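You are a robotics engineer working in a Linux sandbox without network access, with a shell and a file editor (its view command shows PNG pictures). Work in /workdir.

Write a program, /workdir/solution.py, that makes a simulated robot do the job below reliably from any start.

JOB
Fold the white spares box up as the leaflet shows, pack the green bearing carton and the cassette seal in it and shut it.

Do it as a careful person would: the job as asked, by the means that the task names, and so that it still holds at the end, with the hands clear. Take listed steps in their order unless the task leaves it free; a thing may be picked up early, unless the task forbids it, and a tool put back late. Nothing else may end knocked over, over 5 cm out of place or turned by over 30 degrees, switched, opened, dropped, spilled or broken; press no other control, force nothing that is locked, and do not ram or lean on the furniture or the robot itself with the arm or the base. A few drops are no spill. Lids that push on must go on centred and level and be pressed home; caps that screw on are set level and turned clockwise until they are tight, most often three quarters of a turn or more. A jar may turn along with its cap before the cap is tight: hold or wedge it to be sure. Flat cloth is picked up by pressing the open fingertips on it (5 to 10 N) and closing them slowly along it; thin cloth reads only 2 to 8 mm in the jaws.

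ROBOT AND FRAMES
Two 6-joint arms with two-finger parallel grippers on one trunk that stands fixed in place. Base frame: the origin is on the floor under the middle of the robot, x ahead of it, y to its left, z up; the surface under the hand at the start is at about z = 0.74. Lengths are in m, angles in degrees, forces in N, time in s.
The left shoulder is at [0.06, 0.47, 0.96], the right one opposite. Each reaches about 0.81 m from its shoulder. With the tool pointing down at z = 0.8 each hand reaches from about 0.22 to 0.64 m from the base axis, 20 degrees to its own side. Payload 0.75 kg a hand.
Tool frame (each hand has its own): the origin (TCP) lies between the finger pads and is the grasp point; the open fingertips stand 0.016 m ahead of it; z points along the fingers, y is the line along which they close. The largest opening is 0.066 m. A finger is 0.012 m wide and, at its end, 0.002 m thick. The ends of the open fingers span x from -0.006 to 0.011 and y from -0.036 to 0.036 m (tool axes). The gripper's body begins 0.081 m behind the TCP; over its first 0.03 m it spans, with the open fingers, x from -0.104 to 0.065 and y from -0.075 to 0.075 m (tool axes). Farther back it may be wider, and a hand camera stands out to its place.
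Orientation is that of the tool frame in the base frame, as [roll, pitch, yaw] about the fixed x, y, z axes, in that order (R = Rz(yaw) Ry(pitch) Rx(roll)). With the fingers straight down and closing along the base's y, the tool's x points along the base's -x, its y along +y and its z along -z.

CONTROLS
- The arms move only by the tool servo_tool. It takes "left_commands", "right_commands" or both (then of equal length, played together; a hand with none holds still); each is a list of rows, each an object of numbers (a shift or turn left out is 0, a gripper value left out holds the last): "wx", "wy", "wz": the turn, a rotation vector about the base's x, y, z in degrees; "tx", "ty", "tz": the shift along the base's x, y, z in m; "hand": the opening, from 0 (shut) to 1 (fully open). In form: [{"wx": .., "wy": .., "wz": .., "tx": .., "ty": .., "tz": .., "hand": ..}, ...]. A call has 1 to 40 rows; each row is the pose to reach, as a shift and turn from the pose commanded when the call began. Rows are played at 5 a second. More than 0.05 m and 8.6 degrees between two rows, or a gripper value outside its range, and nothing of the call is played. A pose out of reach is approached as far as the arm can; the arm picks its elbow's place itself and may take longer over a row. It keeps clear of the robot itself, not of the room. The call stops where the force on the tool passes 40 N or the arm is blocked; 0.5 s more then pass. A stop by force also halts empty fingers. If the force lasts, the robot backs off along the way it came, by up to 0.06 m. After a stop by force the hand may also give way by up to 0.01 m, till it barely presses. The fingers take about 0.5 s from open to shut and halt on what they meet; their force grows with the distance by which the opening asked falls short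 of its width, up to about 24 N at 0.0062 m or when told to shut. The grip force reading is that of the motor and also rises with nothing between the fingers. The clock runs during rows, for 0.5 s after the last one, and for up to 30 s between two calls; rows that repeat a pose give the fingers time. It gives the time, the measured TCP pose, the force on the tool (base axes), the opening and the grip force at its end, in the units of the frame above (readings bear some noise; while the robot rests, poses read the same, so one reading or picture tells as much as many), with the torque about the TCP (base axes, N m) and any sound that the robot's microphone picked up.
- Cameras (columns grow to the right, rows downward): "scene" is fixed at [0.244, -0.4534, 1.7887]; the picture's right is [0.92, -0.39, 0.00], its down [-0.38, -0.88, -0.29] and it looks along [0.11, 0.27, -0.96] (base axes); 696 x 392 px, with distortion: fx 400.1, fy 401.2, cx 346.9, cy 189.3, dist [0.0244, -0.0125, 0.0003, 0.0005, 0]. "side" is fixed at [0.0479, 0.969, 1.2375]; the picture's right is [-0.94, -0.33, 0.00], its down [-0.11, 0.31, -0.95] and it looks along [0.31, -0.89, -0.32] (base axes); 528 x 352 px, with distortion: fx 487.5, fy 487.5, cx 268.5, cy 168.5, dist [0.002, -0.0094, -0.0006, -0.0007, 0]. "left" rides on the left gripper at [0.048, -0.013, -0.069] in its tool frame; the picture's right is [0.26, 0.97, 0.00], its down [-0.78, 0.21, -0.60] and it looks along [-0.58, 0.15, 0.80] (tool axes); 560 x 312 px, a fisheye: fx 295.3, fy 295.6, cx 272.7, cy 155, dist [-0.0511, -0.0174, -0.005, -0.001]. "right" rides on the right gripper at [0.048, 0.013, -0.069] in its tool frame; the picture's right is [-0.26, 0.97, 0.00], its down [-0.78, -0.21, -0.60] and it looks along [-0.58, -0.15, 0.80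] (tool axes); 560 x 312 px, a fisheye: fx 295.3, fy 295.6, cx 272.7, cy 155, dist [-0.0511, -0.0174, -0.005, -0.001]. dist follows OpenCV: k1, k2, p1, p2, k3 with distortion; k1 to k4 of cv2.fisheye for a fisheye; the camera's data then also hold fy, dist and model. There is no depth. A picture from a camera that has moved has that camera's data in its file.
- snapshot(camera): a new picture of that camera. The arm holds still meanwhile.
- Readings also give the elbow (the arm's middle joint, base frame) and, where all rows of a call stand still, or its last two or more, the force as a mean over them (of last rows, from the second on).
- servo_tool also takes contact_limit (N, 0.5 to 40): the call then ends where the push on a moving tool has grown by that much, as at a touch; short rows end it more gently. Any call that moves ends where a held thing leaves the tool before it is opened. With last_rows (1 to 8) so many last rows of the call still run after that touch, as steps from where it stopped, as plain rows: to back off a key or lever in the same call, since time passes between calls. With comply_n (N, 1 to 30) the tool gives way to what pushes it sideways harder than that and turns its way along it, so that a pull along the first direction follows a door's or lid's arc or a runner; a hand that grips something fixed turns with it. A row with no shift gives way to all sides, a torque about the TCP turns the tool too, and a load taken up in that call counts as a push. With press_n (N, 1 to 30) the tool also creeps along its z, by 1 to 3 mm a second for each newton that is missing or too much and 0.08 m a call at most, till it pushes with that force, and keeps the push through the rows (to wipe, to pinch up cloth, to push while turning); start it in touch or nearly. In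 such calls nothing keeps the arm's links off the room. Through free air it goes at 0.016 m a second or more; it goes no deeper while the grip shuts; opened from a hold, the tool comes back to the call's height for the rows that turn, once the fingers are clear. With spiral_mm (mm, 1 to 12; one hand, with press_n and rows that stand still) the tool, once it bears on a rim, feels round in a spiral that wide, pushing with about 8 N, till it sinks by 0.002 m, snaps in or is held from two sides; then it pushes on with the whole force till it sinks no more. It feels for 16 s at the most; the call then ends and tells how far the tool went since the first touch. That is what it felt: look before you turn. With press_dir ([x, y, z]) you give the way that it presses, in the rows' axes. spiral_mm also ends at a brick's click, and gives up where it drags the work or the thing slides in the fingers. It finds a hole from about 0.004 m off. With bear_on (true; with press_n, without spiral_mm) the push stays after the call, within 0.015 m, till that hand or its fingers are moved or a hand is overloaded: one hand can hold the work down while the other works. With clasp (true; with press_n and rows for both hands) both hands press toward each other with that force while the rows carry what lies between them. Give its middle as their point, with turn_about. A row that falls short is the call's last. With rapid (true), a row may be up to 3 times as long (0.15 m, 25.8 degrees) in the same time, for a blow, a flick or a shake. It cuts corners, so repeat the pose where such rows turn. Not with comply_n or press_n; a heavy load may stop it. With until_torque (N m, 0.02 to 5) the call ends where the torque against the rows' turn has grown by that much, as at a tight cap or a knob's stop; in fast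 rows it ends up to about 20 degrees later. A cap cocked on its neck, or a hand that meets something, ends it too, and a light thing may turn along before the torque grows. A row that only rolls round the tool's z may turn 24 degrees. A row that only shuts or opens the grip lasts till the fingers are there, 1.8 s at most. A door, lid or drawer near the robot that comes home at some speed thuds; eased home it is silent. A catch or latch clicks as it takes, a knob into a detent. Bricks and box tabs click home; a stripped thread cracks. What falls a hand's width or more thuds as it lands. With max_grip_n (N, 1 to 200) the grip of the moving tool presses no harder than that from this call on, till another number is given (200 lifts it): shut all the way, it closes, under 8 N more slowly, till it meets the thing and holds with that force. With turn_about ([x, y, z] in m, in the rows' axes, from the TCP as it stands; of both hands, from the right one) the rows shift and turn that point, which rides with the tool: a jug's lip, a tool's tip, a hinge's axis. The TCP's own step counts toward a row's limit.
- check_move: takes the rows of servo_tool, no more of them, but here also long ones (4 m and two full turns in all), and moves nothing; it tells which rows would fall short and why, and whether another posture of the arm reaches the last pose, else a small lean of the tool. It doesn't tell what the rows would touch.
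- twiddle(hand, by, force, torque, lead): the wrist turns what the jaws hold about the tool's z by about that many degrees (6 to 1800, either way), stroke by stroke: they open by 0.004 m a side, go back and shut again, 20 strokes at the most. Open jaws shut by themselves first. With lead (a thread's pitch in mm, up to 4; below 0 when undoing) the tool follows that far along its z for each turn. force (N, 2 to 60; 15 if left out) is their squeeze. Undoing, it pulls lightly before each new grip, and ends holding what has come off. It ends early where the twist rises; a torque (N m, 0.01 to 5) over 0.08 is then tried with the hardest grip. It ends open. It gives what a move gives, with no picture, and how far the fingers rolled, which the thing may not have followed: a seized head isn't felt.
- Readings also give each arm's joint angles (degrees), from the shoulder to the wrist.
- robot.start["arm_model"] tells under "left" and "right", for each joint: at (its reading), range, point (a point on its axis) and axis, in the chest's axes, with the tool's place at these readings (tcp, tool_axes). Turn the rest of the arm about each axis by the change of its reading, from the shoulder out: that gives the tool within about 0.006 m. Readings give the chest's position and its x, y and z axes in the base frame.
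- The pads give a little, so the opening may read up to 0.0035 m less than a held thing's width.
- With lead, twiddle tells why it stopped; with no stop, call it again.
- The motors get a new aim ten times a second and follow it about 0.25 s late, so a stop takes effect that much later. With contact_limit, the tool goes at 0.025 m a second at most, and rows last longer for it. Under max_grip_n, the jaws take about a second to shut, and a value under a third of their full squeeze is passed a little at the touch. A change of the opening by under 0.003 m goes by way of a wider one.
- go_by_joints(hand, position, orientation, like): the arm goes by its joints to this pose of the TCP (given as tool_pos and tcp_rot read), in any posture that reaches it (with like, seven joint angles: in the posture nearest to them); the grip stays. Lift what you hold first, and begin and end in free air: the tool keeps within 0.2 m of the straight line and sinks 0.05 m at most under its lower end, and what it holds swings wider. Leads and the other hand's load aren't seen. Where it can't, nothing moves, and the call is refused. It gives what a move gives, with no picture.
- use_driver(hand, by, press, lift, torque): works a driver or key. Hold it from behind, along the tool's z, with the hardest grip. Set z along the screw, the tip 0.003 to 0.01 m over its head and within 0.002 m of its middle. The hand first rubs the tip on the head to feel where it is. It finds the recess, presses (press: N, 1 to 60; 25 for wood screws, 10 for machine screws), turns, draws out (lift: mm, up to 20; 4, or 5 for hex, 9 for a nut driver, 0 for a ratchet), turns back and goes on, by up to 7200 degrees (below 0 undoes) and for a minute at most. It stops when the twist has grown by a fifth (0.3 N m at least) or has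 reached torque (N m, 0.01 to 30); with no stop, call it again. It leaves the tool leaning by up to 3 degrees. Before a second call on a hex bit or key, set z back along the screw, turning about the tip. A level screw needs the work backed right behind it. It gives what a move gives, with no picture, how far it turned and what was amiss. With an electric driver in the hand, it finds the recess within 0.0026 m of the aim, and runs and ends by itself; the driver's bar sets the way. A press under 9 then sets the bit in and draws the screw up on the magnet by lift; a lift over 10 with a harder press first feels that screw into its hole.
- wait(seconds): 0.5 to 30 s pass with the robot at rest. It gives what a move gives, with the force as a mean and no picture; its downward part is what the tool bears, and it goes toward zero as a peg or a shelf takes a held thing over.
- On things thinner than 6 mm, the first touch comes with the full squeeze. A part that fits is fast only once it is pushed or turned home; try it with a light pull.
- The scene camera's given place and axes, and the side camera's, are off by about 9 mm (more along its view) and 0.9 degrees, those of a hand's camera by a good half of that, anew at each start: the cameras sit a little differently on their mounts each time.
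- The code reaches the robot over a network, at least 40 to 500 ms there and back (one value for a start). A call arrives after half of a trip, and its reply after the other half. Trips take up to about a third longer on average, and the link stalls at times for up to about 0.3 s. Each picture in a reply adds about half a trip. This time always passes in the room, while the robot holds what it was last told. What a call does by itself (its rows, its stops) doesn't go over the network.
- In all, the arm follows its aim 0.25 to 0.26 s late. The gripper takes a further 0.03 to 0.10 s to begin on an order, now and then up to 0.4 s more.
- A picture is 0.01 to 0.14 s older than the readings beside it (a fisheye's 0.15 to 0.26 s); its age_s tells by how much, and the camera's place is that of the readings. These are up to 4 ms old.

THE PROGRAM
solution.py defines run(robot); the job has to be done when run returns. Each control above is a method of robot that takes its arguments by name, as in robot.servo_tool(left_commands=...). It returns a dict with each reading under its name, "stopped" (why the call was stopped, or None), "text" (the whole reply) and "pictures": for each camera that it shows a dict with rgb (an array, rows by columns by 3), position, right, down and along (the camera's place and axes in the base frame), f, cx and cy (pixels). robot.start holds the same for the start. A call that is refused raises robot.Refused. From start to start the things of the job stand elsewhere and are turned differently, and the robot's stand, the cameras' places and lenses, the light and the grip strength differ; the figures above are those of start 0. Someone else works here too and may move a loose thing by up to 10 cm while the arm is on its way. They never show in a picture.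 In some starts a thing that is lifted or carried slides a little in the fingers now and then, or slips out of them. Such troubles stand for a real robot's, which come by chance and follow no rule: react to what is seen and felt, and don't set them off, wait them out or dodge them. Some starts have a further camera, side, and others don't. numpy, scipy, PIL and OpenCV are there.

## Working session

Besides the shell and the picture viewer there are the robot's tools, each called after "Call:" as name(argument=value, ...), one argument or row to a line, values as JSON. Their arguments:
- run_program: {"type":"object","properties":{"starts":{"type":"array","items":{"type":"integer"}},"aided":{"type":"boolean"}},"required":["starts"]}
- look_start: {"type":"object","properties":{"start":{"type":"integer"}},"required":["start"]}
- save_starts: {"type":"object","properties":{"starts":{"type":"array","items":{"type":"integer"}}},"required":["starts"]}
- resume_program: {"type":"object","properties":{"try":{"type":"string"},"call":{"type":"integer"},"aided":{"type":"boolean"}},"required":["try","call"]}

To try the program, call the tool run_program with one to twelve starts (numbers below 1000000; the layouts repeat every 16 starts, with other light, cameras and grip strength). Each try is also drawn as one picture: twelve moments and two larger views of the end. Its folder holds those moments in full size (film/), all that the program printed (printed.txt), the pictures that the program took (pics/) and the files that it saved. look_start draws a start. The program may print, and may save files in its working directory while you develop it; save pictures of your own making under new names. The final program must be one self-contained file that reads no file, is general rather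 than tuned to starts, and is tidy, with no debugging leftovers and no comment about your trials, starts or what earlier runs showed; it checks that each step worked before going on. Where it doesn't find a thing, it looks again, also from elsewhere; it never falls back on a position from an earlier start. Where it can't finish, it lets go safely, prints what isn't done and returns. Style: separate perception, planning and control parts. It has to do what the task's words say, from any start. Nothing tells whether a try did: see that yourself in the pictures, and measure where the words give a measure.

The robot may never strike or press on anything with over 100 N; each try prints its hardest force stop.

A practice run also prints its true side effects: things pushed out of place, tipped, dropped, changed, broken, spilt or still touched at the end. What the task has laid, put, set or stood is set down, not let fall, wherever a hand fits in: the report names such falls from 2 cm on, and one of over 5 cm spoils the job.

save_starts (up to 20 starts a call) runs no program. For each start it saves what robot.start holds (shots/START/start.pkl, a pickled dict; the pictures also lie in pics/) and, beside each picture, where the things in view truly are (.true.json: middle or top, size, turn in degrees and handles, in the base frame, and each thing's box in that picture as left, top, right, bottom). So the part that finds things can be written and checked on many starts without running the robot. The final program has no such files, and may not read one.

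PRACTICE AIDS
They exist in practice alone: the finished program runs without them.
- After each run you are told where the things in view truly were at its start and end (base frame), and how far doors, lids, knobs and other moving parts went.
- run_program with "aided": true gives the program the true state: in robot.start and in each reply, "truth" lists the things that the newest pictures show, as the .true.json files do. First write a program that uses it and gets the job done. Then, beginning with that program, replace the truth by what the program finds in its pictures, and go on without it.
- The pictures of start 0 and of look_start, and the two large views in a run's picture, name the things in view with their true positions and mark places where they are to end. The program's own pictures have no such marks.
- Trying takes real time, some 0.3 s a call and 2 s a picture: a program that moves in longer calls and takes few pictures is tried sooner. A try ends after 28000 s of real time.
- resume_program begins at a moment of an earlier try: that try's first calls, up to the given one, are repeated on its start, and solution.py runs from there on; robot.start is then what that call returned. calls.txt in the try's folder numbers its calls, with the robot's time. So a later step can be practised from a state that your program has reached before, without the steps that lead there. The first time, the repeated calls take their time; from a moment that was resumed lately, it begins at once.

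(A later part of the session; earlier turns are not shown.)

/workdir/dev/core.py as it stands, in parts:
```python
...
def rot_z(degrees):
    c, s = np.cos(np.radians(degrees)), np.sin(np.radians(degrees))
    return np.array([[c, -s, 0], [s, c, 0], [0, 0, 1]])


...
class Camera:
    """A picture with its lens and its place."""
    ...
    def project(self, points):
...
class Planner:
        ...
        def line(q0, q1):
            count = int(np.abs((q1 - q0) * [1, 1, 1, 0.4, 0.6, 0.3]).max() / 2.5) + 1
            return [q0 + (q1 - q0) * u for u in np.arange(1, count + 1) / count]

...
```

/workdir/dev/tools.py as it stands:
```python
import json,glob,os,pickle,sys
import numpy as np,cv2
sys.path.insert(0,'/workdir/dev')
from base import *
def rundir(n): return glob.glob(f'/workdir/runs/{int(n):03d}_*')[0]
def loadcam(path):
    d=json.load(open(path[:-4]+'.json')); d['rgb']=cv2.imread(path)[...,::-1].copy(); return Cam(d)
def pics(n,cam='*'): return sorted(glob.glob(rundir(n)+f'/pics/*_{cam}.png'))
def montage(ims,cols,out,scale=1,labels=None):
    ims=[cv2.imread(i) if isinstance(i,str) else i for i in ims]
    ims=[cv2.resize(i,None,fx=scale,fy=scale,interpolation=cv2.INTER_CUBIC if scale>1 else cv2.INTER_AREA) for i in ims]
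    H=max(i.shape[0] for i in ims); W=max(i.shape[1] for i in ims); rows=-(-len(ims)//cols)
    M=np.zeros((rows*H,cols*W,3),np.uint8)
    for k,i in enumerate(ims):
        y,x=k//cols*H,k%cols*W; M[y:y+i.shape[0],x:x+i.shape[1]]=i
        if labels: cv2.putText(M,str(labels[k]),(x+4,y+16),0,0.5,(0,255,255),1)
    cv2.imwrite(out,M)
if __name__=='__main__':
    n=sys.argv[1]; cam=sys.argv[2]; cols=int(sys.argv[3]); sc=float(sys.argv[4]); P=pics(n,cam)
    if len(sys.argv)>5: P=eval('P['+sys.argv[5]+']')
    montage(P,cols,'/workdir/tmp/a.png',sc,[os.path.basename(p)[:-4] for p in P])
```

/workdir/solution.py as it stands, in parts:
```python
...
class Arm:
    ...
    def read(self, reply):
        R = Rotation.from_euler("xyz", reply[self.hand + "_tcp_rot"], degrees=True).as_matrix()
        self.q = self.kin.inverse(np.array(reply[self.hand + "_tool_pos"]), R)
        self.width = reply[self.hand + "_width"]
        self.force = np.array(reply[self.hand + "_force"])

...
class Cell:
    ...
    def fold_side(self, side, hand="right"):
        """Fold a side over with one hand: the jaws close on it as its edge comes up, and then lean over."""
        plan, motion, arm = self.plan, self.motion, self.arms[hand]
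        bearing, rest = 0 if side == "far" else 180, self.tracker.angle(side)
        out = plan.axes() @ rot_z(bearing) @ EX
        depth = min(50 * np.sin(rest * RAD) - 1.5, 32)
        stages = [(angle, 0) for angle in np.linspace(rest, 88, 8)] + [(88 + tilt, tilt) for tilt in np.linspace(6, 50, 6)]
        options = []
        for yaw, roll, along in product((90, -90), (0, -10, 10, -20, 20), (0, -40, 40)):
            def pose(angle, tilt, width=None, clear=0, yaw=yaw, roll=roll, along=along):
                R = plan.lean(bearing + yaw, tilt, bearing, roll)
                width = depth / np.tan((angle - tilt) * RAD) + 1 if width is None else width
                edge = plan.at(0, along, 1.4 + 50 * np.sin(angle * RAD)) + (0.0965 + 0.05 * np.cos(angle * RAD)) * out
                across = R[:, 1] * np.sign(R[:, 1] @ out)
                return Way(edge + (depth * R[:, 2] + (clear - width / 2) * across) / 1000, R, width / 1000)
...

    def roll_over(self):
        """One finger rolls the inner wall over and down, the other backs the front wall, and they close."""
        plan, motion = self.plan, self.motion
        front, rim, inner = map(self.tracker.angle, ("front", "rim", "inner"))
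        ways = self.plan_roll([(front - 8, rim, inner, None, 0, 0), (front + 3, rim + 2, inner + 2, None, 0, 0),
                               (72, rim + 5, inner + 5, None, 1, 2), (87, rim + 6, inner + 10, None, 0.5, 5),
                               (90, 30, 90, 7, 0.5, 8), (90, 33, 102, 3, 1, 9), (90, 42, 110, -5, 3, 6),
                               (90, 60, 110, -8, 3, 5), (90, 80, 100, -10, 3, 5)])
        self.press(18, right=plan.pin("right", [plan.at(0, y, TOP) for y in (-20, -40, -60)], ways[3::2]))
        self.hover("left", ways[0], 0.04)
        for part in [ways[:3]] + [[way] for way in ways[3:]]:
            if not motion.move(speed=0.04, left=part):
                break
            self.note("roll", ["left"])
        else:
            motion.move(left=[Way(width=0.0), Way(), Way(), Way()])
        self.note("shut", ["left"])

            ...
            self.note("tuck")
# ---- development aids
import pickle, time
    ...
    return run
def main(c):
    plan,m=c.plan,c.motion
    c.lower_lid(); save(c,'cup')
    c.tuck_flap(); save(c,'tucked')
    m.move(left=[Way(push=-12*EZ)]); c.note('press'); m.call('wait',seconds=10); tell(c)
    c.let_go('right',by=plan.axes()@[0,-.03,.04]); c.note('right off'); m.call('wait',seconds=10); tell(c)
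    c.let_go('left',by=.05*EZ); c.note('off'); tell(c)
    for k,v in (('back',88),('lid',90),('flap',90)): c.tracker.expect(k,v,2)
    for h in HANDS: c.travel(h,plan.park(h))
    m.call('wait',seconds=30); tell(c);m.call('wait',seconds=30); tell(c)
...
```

View /workdir/tmp/a.png

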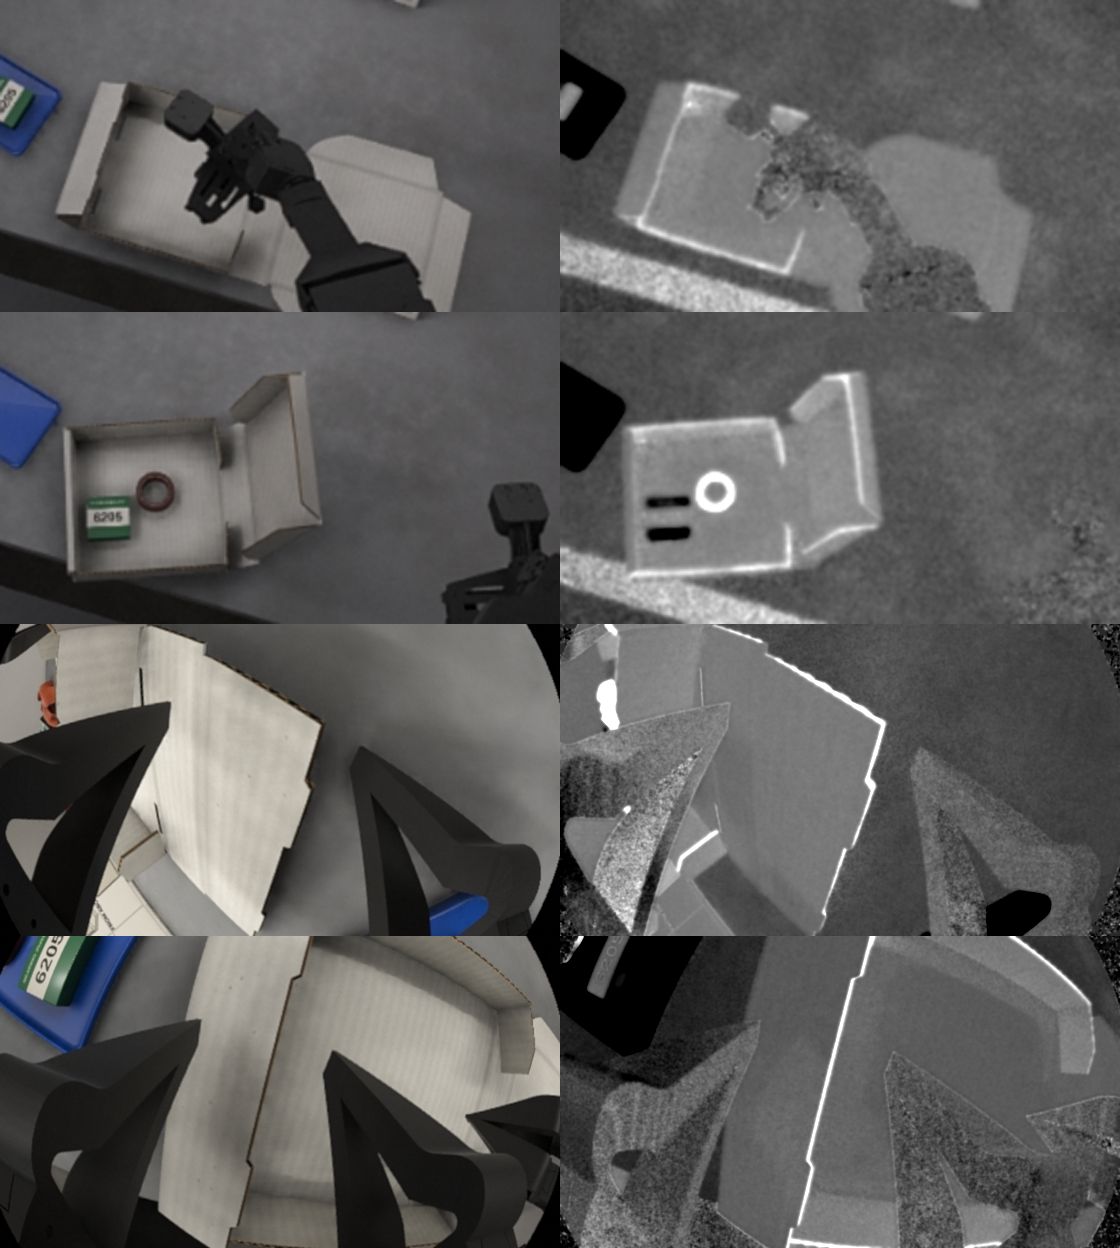

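```bash
cd /workdir; python - <<'E'
import sys; sys.path.insert(0,'dev')
from tools import *
np.set_printoptions(precision=3,suppress=True,linewidth=170)
ims=[]
for s in range(16):
    f=glob.glob(f'shots/{s}/pics/*scene.png')[0]; im=cv2.imread(f); j=json.load(open(f[:-4]+'.true.json')); d=json.load(open(f[:-4]+'.json'))
    T={t['name']:t for t in (j['things'] if isinstance(j,dict) else j)}
    g=lambda n:(T[n]['centre'][:2],T[n]['yaw'])
    print(s,np.array(d['position']),'tray',*g('blue order tray'),'carton',*g('green bearing carton'),'seal',T['cassette seal']['centre'][:2],'tote',T.get('grey laundry tote',{}).get('centre'), T['cassette seal'].get('size') if s<3 else '')
    b=T['blue order tray']['box']; cx,cy=int((b[0]+b[2])/2),int((b[1]+b[3])/2); ims.append(im[cy-48:cy+48,cx-55:cx+55])
montage(ims,6,'tmp/a.png',2.2,list(range(16)))
E
```

```text
0 [ 0.244 -0.453  1.789] tray [0.392, 0.135] -152.0 carton [0.369, 0.177] -149.0 seal [0.414, 0.093] tote None [0.053, 0.053, 0.016]
1 [ 0.305 -0.155  1.814] tray [0.415, 0.232] -140.0 carton [0.385, 0.269] -137.0 seal [0.446, 0.195] tote None [0.053, 0.053, 0.016]
2 [0.194 0.221 1.756] tray [0.547, 0.255] 65.0 carton [0.59, 0.235] 68.0 seal [0.503, 0.275] tote [0.53, 0.54, 0.782] [0.053, 0.053, 0.016]
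3 [ 0.052 -0.215  2.128] tray [0.439, 0.111] -106.0 carton [0.393, 0.124] -103.0 seal [0.486, 0.098] tote None Traceback (most recent call last):
  File "<stdin>", line 9, in <module>
  File "<stdin>", line 8, in <lambda>
KeyError: 'blue order tray'
```

View /workdir/tmp/a.png

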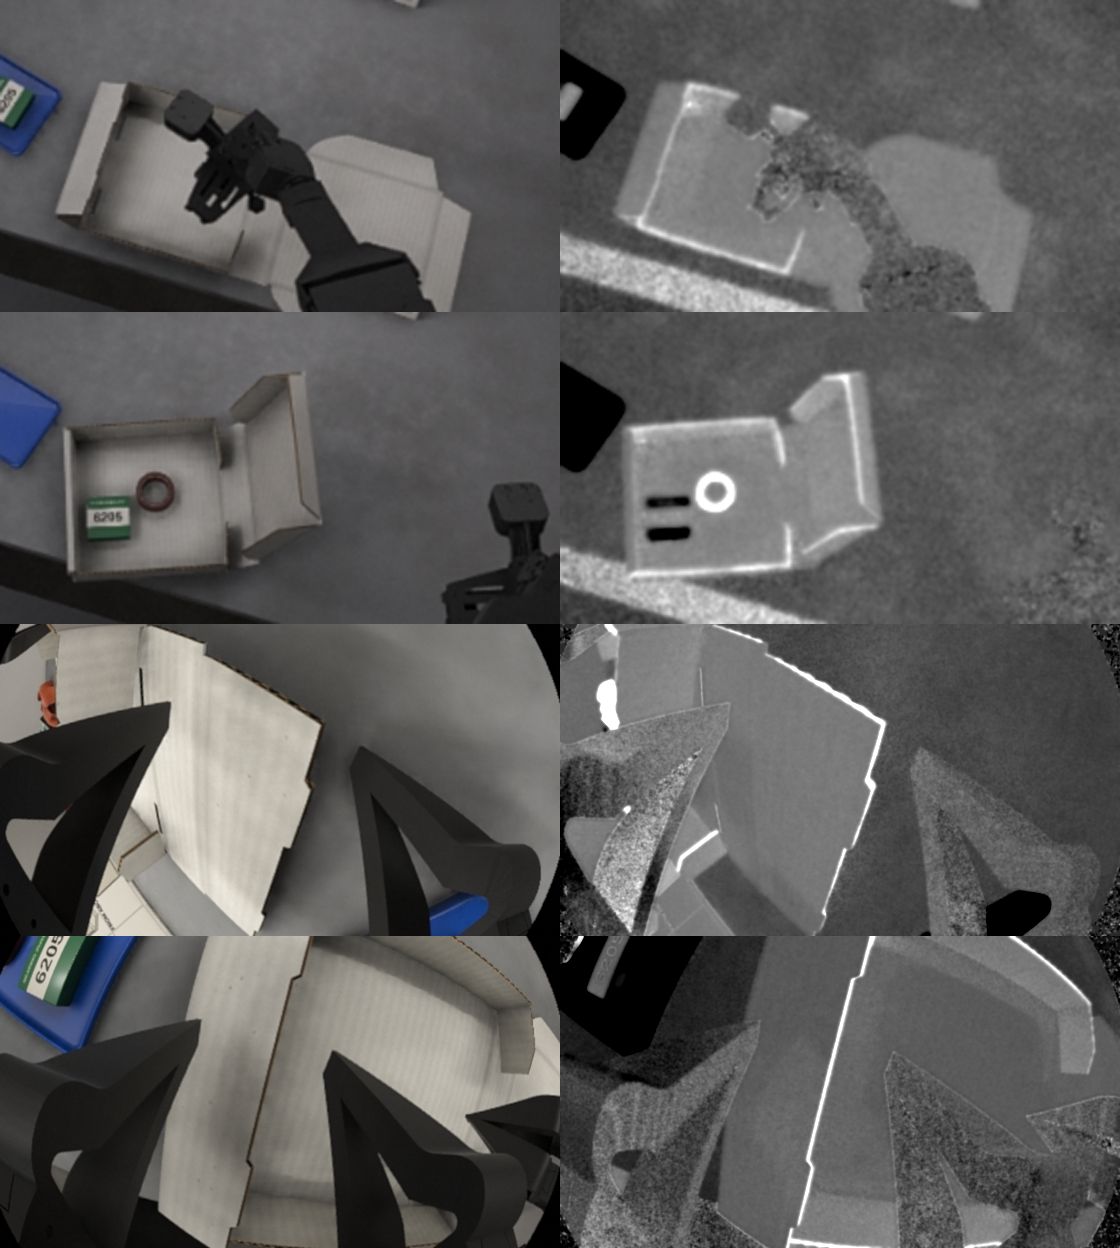

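```bash
cd /workdir; python - <<'E'
import sys; sys.path.insert(0,'dev')
from tools import *
np.set_printoptions(precision=3,suppress=True,linewidth=170)
ims=[]
for s in range(16):
    f=glob.glob(f'shots/{s}/pics/*scene.png')[0]; im=cv2.imread(f); d=json.load(open(f[:-4]+'.json')); T={}
    for q in glob.glob(f'shots/{s}/pics/*.true.json'):
        j=json.load(open(q)); T.update({t['name']:t for t in (j['things'] if isinstance(j,dict) else j)})
    g=lambda n:(T[n]['centre'][:2],T[n].get('yaw')) if n in T else ()
    print(s,np.array(d['position']),round(d['f']),'tray',*g('blue order tray'),'carton',*g('green bearing carton'),'seal',*g('cassette seal')[:1],'tote',*g('grey laundry tote')[:1])
    ims.append(im)
montage(ims,4,'tmp/a.png',.62,list(range(16)))
E
```

```text
0 [ 0.244 -0.453  1.789] 400 tray [0.392, 0.135] -152.0 carton [0.369, 0.177] -149.0 seal [0.414, 0.093] tote
1 [ 0.305 -0.155  1.814] 341 tray [0.415, 0.232] -140.0 carton [0.385, 0.269] -137.0 seal [0.446, 0.195] tote
2 [0.194 0.221 1.756] 422 tray [0.547, 0.255] 65.0 carton [0.59, 0.235] 68.0 seal [0.503, 0.275] tote [0.53, 0.54]
3 [ 0.052 -0.215  2.128] 536 tray [0.439, 0.111] -106.0 carton [0.393, 0.124] -103.0 seal [0.486, 0.098] tote
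4 [ 0.232 -0.188  1.822] 422 tray carton [0.505, 0.299] 95.0 seal [0.409, 0.296] tote
5 [0.43  0.008 1.849] 466 tray [0.453, 0.272] 71.0 carton [0.499, 0.257] 74.0 seal [0.408, 0.287] tote
6 [ 0.308 -0.182  1.811] 340 tray [0.397, 0.351] 84.0 carton [0.445, 0.346] 87.0 seal [0.35, 0.356] tote
7 [0.547 0.227 1.973] 536 tray carton [0.58, 0.174] 51.0 seal [0.509, 0.238] tote [0.53, 0.54]
8 [ 0.273 -0.093  1.787] 463 tray [0.591, 0.278] 54.0 carton [0.63, 0.25] 57.0 seal [0.553, 0.307] tote
9 [ 0.592 -0.059  1.786] 461 tray [0.493, 0.287] 93.0 carton [0.541, 0.289] 96.0 seal [0.445, 0.284] tote
10 [ 0.204 -0.114  1.762] 507 tray [0.521, 0.19] -74.0 carton [0.475, 0.177] -71.0 seal [0.567, 0.203] tote
11 [ 0.016 -0.276  2.132] 536 tray [0.423, 0.134] -15.0 carton [0.411, 0.088] -12.0 seal [0.436, 0.18] tote
12 [0.345 0.196 1.777] 385 tray [0.497, 0.196] 100.0 carton [0.545, 0.205] 103.0 seal [0.45, 0.188] tote
13 [ 0.261 -0.03   1.79 ] 432 tray [0.487, 0.131] -40.0 carton [0.456, 0.095] -37.0 seal [0.518, 0.168] tote
14 [ 0.    -0.346  2.124] 536 tray [0.396, 0.106] 58.0 carton [0.437, 0.081] 61.0 seal [0.356, 0.131] tote
15 [0.5   0.326 1.974] 517 tray carton [0.61, 0.301] 177.0 seal [0.601, 0.205] tote
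```

View /workdir/tmp/a.png

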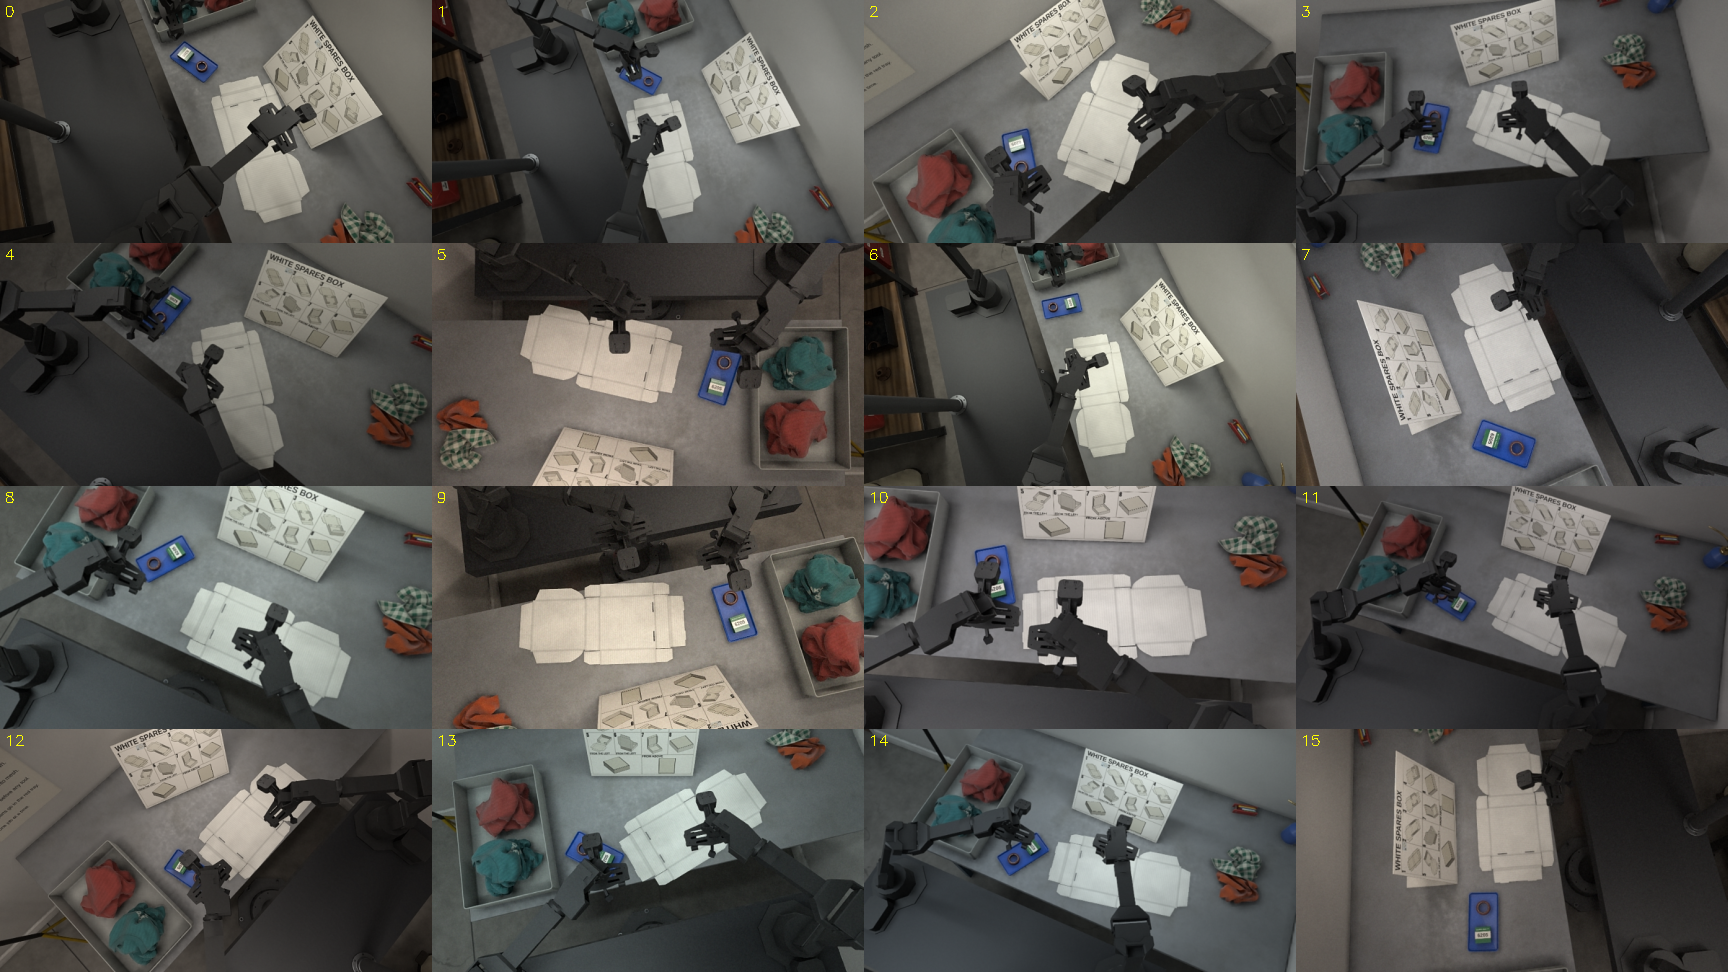

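```bash
cd /workdir; python - <<'E'
import sys; sys.path.insert(0,'dev')
from tools import *
import core
ims=[]
for s in range(16):
    f=glob.glob(f'shots/{s}/pics/*scene.png')[0]; d=json.load(open(f[:-4]+'.json')); d['rgb']=cv2.imread(f); c=core.Camera(d)
    xs,ys=np.arange(.85,.1,-.0035),np.arange(.7,-.8,-.0035)
    G=np.stack([*np.meshgrid(xs,ys,indexing='ij'),np.full((len(xs),len(ys)),.74)],-1); p=c.project(G).astype(np.float32)
    im=cv2.remap(d['rgb'],p[...,0],p[...,1],1); im=np.clip(im*(210/np.percentile(im,99)),0,255).astype(np.uint8)
    px=lambda x,y:(int((.7-y)/.0035),int((.85-x)/.0035))
    for x in (.2,.25,.3,.65): cv2.line(im,px(x,-.6),px(x,-.8),(0,255,255),1); cv2.line(im,px(x,.05),px(x,0),(0,255,255),1)
    for y in (.3,.4): cv2.line(im,px(.7,y),px(.85,y),(0,255,255),1)
    for (x,y,a),col in (((.345,-.135,20),(0,0,255)),((.375,-.13,8),(0,255,0))):
        P=np.array([[x,y]])+np.array([(-98,-103),(98,-103),(98,103),(-98,103)])/1000@core.rot_z(a)[:2,:2].T
        cv2.polylines(im,[np.array([px(*q) for q in P])],True,col,1)
    ims.append(im)
montage(ims,4,'tmp/a.png',1,list(range(16)))
E
```

```text
(no output)
```

View /workdir/tmp/a.png

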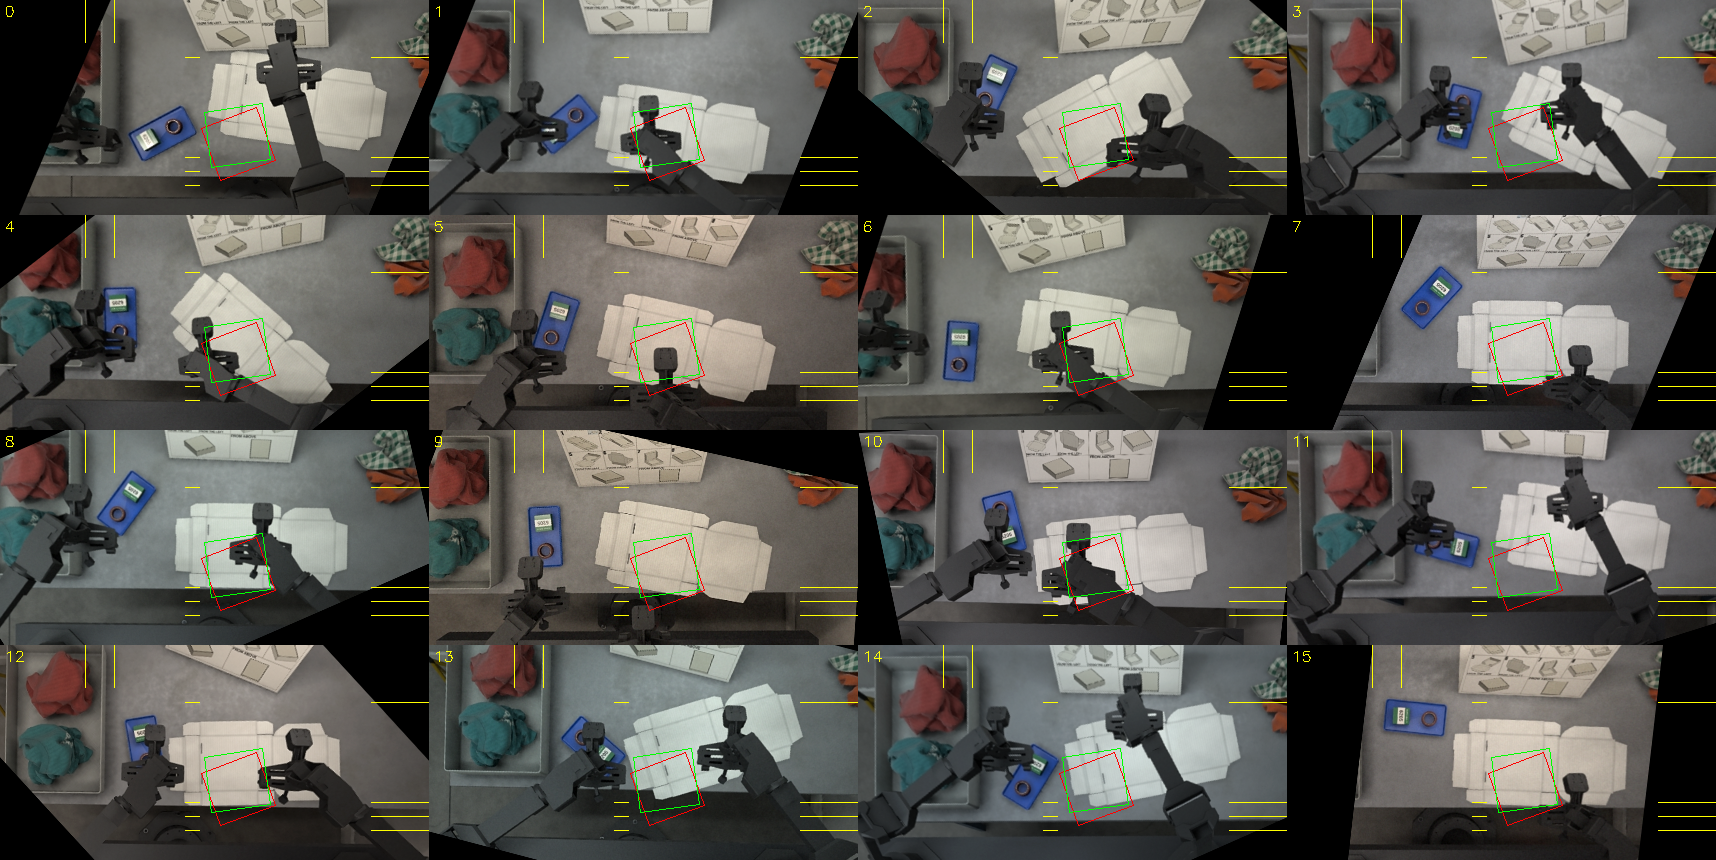

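```bash
cd /workdir; for r in 032 033; do echo $r; cut -c1-190 runs/${r}_start11/printed.txt | sed 's/fbe=76 //; s/nbe=84 //' | tail -14; python - <<E
s=open('/workdir/runs/${r}_start11/solution.py').read()
i=s.index('    def roll_over'); j=s.index('# ---- development aids'); t=s[i:j]; k=t.find('stages = ['); print(t[k:k+520] if k>0 else t[:900]); print(s[s.rindex('def main'):])
E
done; cut -c1-200 runs/036_start11/printed.txt | tail -12;  cut -c1-230 runs/037_start11/printed.txt | head -12
```

```text
032
161 sync TRUE {'far': 81.3, 'fbe': 76.0, 'ffe': 80.7, 'front': 52.0, 'inner': 30.8, 'near': 82.2, 'nbe': 84.3, 'nfe': 82.7, 'rim': 23.2} [ 0.374 -0.156  0.741  0.     0.   ]
    choose left room 5 tip [  4. 161.  67.] tilt 32 to -45 bracket 180 (0.0s)
    choose right room 12 tip [-1. 24.  6.] tilt 43 to 97 bracket 71 (0.3s)
172 roll | l [  3.6 115.8  70.1] e[-0.  -1.1 -0.9] F[-4. 10.  2.] w47 far=79 ffe=86 front=76 inner=34 near=81 nfe=87 rim=27 [374 -158 741 0 0]
173 roll | l [ 3.5 98.  58.7] e[-0.1  2.2 -4.8] F[-3. 11.  4.] w47 far=79 ffe=89 front=86 inner=43 near=81 nfe=89 rim=34 [374 -158 741 0 0]
174 roll | l [ 3.8 91.1 46.1] e[ 0.1  3.3 -4. ] F[-5. 13. 12.] w47 far=81 ffe=96 front=91 inner=61 near=81 nfe=95 rim=36 [374 -158 741 0 0]
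175 roll | l [ 3.  85.6 42.5] e[0.6 0.6 1.5] F[-4. 12. 12.] w38 far=82 ffe=94 front=91 inner=74 near=82 nfe=94 rim=34 [374 -158 741 0 0]
176 roll | l [ 3.8 85.9 39. ] e[ 2.7 -1.1  6.5] F[-4. 16. 15.] w33 far=83 ffe=93 front=91 inner=88 near=82 nfe=93 rim=31 [373 -158 741 0 0]
177 roll | l [ 4.4 87.  37. ] e[ 4.  -3.9 11.7] F[-5. 18. 18.] w29 far=83 ffe=92 front=91 inner=98 near=83 nfe=92 rim=30 [374 -158 741 0 0]
178 roll | l [ 4.6 88.7 36.2] e[ 4.6 -5.9 14.8] F[-5. 19. 18.] w25 far=84 ffe=92 front=91 inner=104 near=84 nfe=92 rim=32 [374 -158 741 0 0]
179 roll | l [ 4.6 92.3 36.3] e[ 4.6 -6.5 17.5] F[ 6. -8.  8.] w21 far=85 ffe=90 front=89 inner=109 near=85 nfe=90 rim=35 [373 -158 741 0 0]
180 shut | l [ 4.6 92.8 36.3] e[ 4.6 -6.  17.5] F[2. 0. 9.] w18 far=86 ffe=91 front=90 inner=112 near=86 nfe=91 rim=37 [373 -158 741 0 0]
182 free | l [ 2.4 96.2 86. ] e[-0.4  1.5  2.3] F[-0. -2. -5.] w44 | r [-4.6 21.3 61.1] e[-0.6  0.2  1.9] F[ 6.  3. -6.] w0 far=81 ffe=81 front=52 inner=62 near=83 nfe=83 rim=2
== end at call 182
    def roll_over(self):
        """One finger rolls the inner wall over and down, the other backs the front wall, and they close."""
        plan, motion = self.plan, self.motion
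        front, rim, inner = map(self.tracker.angle, ("front", "rim", "inner"))
        ways = self.plan_roll([(front - 8, rim, inner, 22, 0, 0), (front + 3, rim + 2, inner + 2, 22, 0, 0),
                               (72, rim + 5, inner + 5, 22, 1.5, 1), (86, rim + 8, inner + 8, 22, 1.5, 4),
                               (89, 42, 48, 22, 0.5, 7), (89, 48, 62, 18, 1, 7), (90, 55, 75, 10, 2, 6),
                               (90, 68, 82, 4, 3, 4), (90, 80, 85, 0, 3, 3), (90, 90, 90, 0, 3, 3)])
        self.press(18, right=plan.pin("right", [plan.at(0, y, TOP) for y in (20, 0, -20, -40)], ways[3::2]))
        self.hover("left", ways[0], 0.04)
        for part in [ways[:3]] + [[way] for way in ways[3:]]:
      
def main(c):
    plan=c.plan
    c.travel('left',plan.park('left')); sync(c)
    for k,v in (('front',52),('rim',23),('inner',31)): c.tracker.expect(k,v,2)
    c.roll_over()
run=auto(main,Cell,('031','end'))

033
184 sync TRUE {'far': 81.3, 'fbe': 75.9, 'ffe': 80.7, 'front': 52.3, 'inner': 61.6, 'near': 82.7, 'nbe': 84.2, 'nfe': 82.7, 'rim': 23.4} [ 0.371 -0.163  0.741  0.     0.   ]
    choose left room 3 tip [  4. 144.  64.] tilt 32 to -45 bracket 180 (0.0s)
    choose right room 12 tip [ -0. -35.   5.] tilt 22 to 91 bracket 70 (0.1s)
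194 roll | l [  4.4 105.1  53.2] e[ 0.2  1.3 -2.9] F[-4. 10.  4.] w55 far=79 ffe=86 front=74 inner=71 near=81 nfe=86 rim=28 [371 -163 741 0 0]
195 roll | l [ 3.2 84.1 44.7] e[ 0.2  1.1 -0.6] F[-5. 11.  7.] w44 far=84 ffe=109 front=91 inner=74 near=81 nfe=94 rim=27 [371 -163 741 0 0]
196 roll | l [ 2.8 84.8 36.3] e[0.6 1.5 1.9] F[-2.  6.  7.] w41 far=86 ffe=91 front=90 inner=92 near=82 nfe=92 rim=25 [371 -163 741 0 0]
197 roll | l [ 3.4 86.4 31.3] e[2.4 0.1 4.7] F[-5. 17. 14.] w34 far=86 ffe=91 front=90 inner=102 near=83 nfe=92 rim=27 [371 -163 741 0 0]
198 roll | l [ 4.3 89.  29.8] e[ 4.  -1.7  9.3] F[ 3.  2. 17.] w28 far=85 ffe=91 front=90 inner=108 near=84 nfe=91 rim=31 [371 -163 741 0 0]
199 roll | l [ 4.4 91.  29.2] e[ 4.4 -3.  13.1] F[-4. 17. 18.] w24 far=86 ffe=91 front=90 inner=111 near=85 nfe=91 rim=35 [371 -164 741 0 0]
200 roll | l [ 4.3 93.9 28.9] e[ 4.3 -4.9 17.1] F[  8. -10.   8.] w20 far=86 ffe=90 front=89 inner=114 near=86 nfe=90 rim=40 [371 -164 741 0 0]
201 shut | l [ 4.  96.7 28.6] e[ 4.  -2.1 16.7] F[-1. 15.  8.] w14 far=87 ffe=90 front=90 inner=120 near=87 nfe=90 rim=46 [371 -164 741 0 0]
203 free | l [ 2.8 97.9 82.5] e[0.6 2.7 1.7] F[ 1. -1. -6.] w44 | r [ -0.4 -35.9  54.4] e[ 2.   3.5 -1.1] F[ 0.  1. -6.] w0 far=81 ffe=81 front=52 inner=67 near=83 nfe=83 rim=2
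== end at call 204
    def roll_over(self):
        """One finger rolls the inner wall over and down, the other backs the front wall, and they close."""
        plan, motion = self.plan, self.motion
        front, rim, inner = map(self.tracker.angle, ("front", "rim", "inner"))
        ways = self.plan_roll([(front - 8, rim, inner, 22, 0, 0), (front + 3, rim + 2, inner + 2, 22, 0, 0),
                               (72, rim + 5, inner + 5, 22, 1, 2), (86, rim + 8, inner + 10, 20, 0.5, 4),
                               (89, 34, 85, 15, 1, 5), (90, 36, 100, 8, 2, 5), (90, 45, 108, 3, 3, 5),
                               (90, 65, 100, 0, 3, 5), (90, 90, 90, 0, 3, 5)], 40)
        self.press(18, right=plan.pin("right", [plan.at(0, y, TOP) for y in (-20, -40, -60)], ways[3::2]))
        self.hover("left", ways[0], 0.04)
        for part in [ways[:3]] + [[way] for way in ways[3:]]:
            if not motion.mov
def main(c):
    plan=c.plan
    c.travel('left',plan.park('left')); sync(c)
    for k,v in (('front',52),('rim',23),('inner',62)): c.tracker.expect(k,v,2)
    c.roll_over(); c.picture('left')
run=auto(main,Cell,('032','end'))

271 up | r [  13.2 -223.1  233.1] e[13.2 -2.4 -7.9] F[ 3. -0. -3.] w25 far=89 fbe=76 front=90 inner=97 lid=14 near=89 nbe=84 rim=82 [377 -136 741 9 0]
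272 up | r [ 25.4 -44.2 257.9] e[25.4 -1.4 -8.3] F[-6. -3. -2.] w25 far=89 fbe=76 front=90 inner=97 lid=14 near=89 nbe=84 rim=82 [377 -136 741 9 0]
273 up | r [ 27.   57.1 200.5] e[26.9  2.7 -6.7] F[-8. -8. -2.] w25 far=89 fbe=76 front=90 inner=97 lid=14 near=89 nbe=84 rim=82 [377 -136 741 9 0]
276 free | l [-3.9 31.   3. ] e[ 2.2  3.2 -2.3] F[ 2.  2. 20.] w0 | r [  27.3 -247.6  260.8] e[16.1 -3.1 -9.5] F[ 0.  1. -5.] w25 far=89 fbe=76 front=90 inner=97 lid=14 near=89 nbe=84 rim=82 [377 -136
277 sync TRUE {'far': 88.9, 'fbe': 75.8, 'front': 89.5, 'inner': 97.2, 'lid': 14.4, 'near': 88.9, 'nbe': 84.0, 'rim': 81.9} [ 0.377 -0.136  0.741  9.     0.   ]
== back at call 277
    choose right failed -65.80479813619154
      option 4 [-66. -57.  21. -52.  18.  33.  39.  43.] worst q [-20.  93.  17.  62. 118. 151.] tip [ 124. -352.   53.]
      option 5 [-66. -57.  24.  10.  30.  40.  45.  49.] worst q [-20.  93.  17.  62. 118. 151.] tip [ 124. -352.   53.]
      option 6 [-66. -57.  14. -59.   6.  16.  25.  32.] worst q [-20.  93.  17.  62. 118. 151.] tip [ 124. -352.   53.]
GIVEUP the right hand finds no posture with enough room
== end at call 277
    choose right room 12 tip [   0. -341.   58.] tilt 43 to 90 bracket -0 (0.0s)
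281 up | r [   0.7 -335.1   92.5] e[ 0.7 -0.4 -1.2] F[ 7. -3. -5.] w37 far=89 fbe=76 front=90 inner=97 lid=23 near=89 nbe=84 rim=82 [377 -136 741 9 0]
282 up | r [   4.1 -300.7  159.3] e[ 4.1 -1.3 -4.5] F[ 7. -2. -5.] w2 back=8 far=89 fbe=76 flap=3 front=90 inner=97 lid=37 near=89 nbe=84 rim=82 [377 -136 741 9 0]
283 up | r [  18.4 -158.1  249.6] e[18.3 -3.7 -2.4] F[-14.  -5. -10.] w2 back=20 far=88 fbe=77 flap=-6 front=90 inner=99 lid=64 near=89 nbe=84 rim=80 [383 -136 749 12 4]
284 up | r [ 22.7 -45.8 248.1] e[22.6 -2.2 -2.8] F[-16. -17. -10.] w3 back=27 far=88 fbe=80 flap=-10 front=90 inner=103 lid=84 near=89 nbe=84 rim=76 [389 -136 756 15 8]
285 up | r [ 20.2   1.8 235.9] e[20.2  8.4 -0.4] F[-16. -17.  -7.] w2 back=82 far=88 fbe=89 flap=-5 front=90 inner=103 lid=40 near=89 nbe=89 rim=76 [388 -133 743 14 1]
288 free | l [ 0.2 30.   3. ] e[ 7.6  3.8 -2.3] F[ 4. -3. 19.] w0 | r [  38.4 -240.9  281.9] e[20.1 -6.7  1.8] F[-0.  1. -4.] w40 back=37 far=88 fbe=84 front=90 inner=103 lid=30 near=89 nbe=85 rim=76 [384 -134 741 11 0]
289 sync TRUE {'back': 37.3, 'far': 88.4, 'fbe': 83.9, 'front': 89.6, 'inner': 102.9, 'lid': 29.6, 'near': 88.8, 'nbe': 84.6, 'rim': 76.0} [ 0.384 -0.134  0.741 11.     0.   ]
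== back at call 289
    choose right room 12 tip [ 124. -222.  222.] tilt 25 to 114 bracket 5 (0.0s)
296 grip | r [ 123.1 -204.5  182.7] e[ 9.  -3.5 10.7] F[16.  3.  1.] w2 back=36 far=88 fbe=84 fw=2 front=90 inner=103 lid=32 near=89 nbe=85 rim=76 [384 -134 741 11 0]
297 bend | r [ 124.7 -120.1  209. ] e[13.7  0.9 11.6] F[-21.  -9.  -9.] w3 back=58 far=88 fbe=87 fw=24 front=90 inner=103 lid=29 near=89 nbe=87 rim=76 [385 -133 741 13 0]
```

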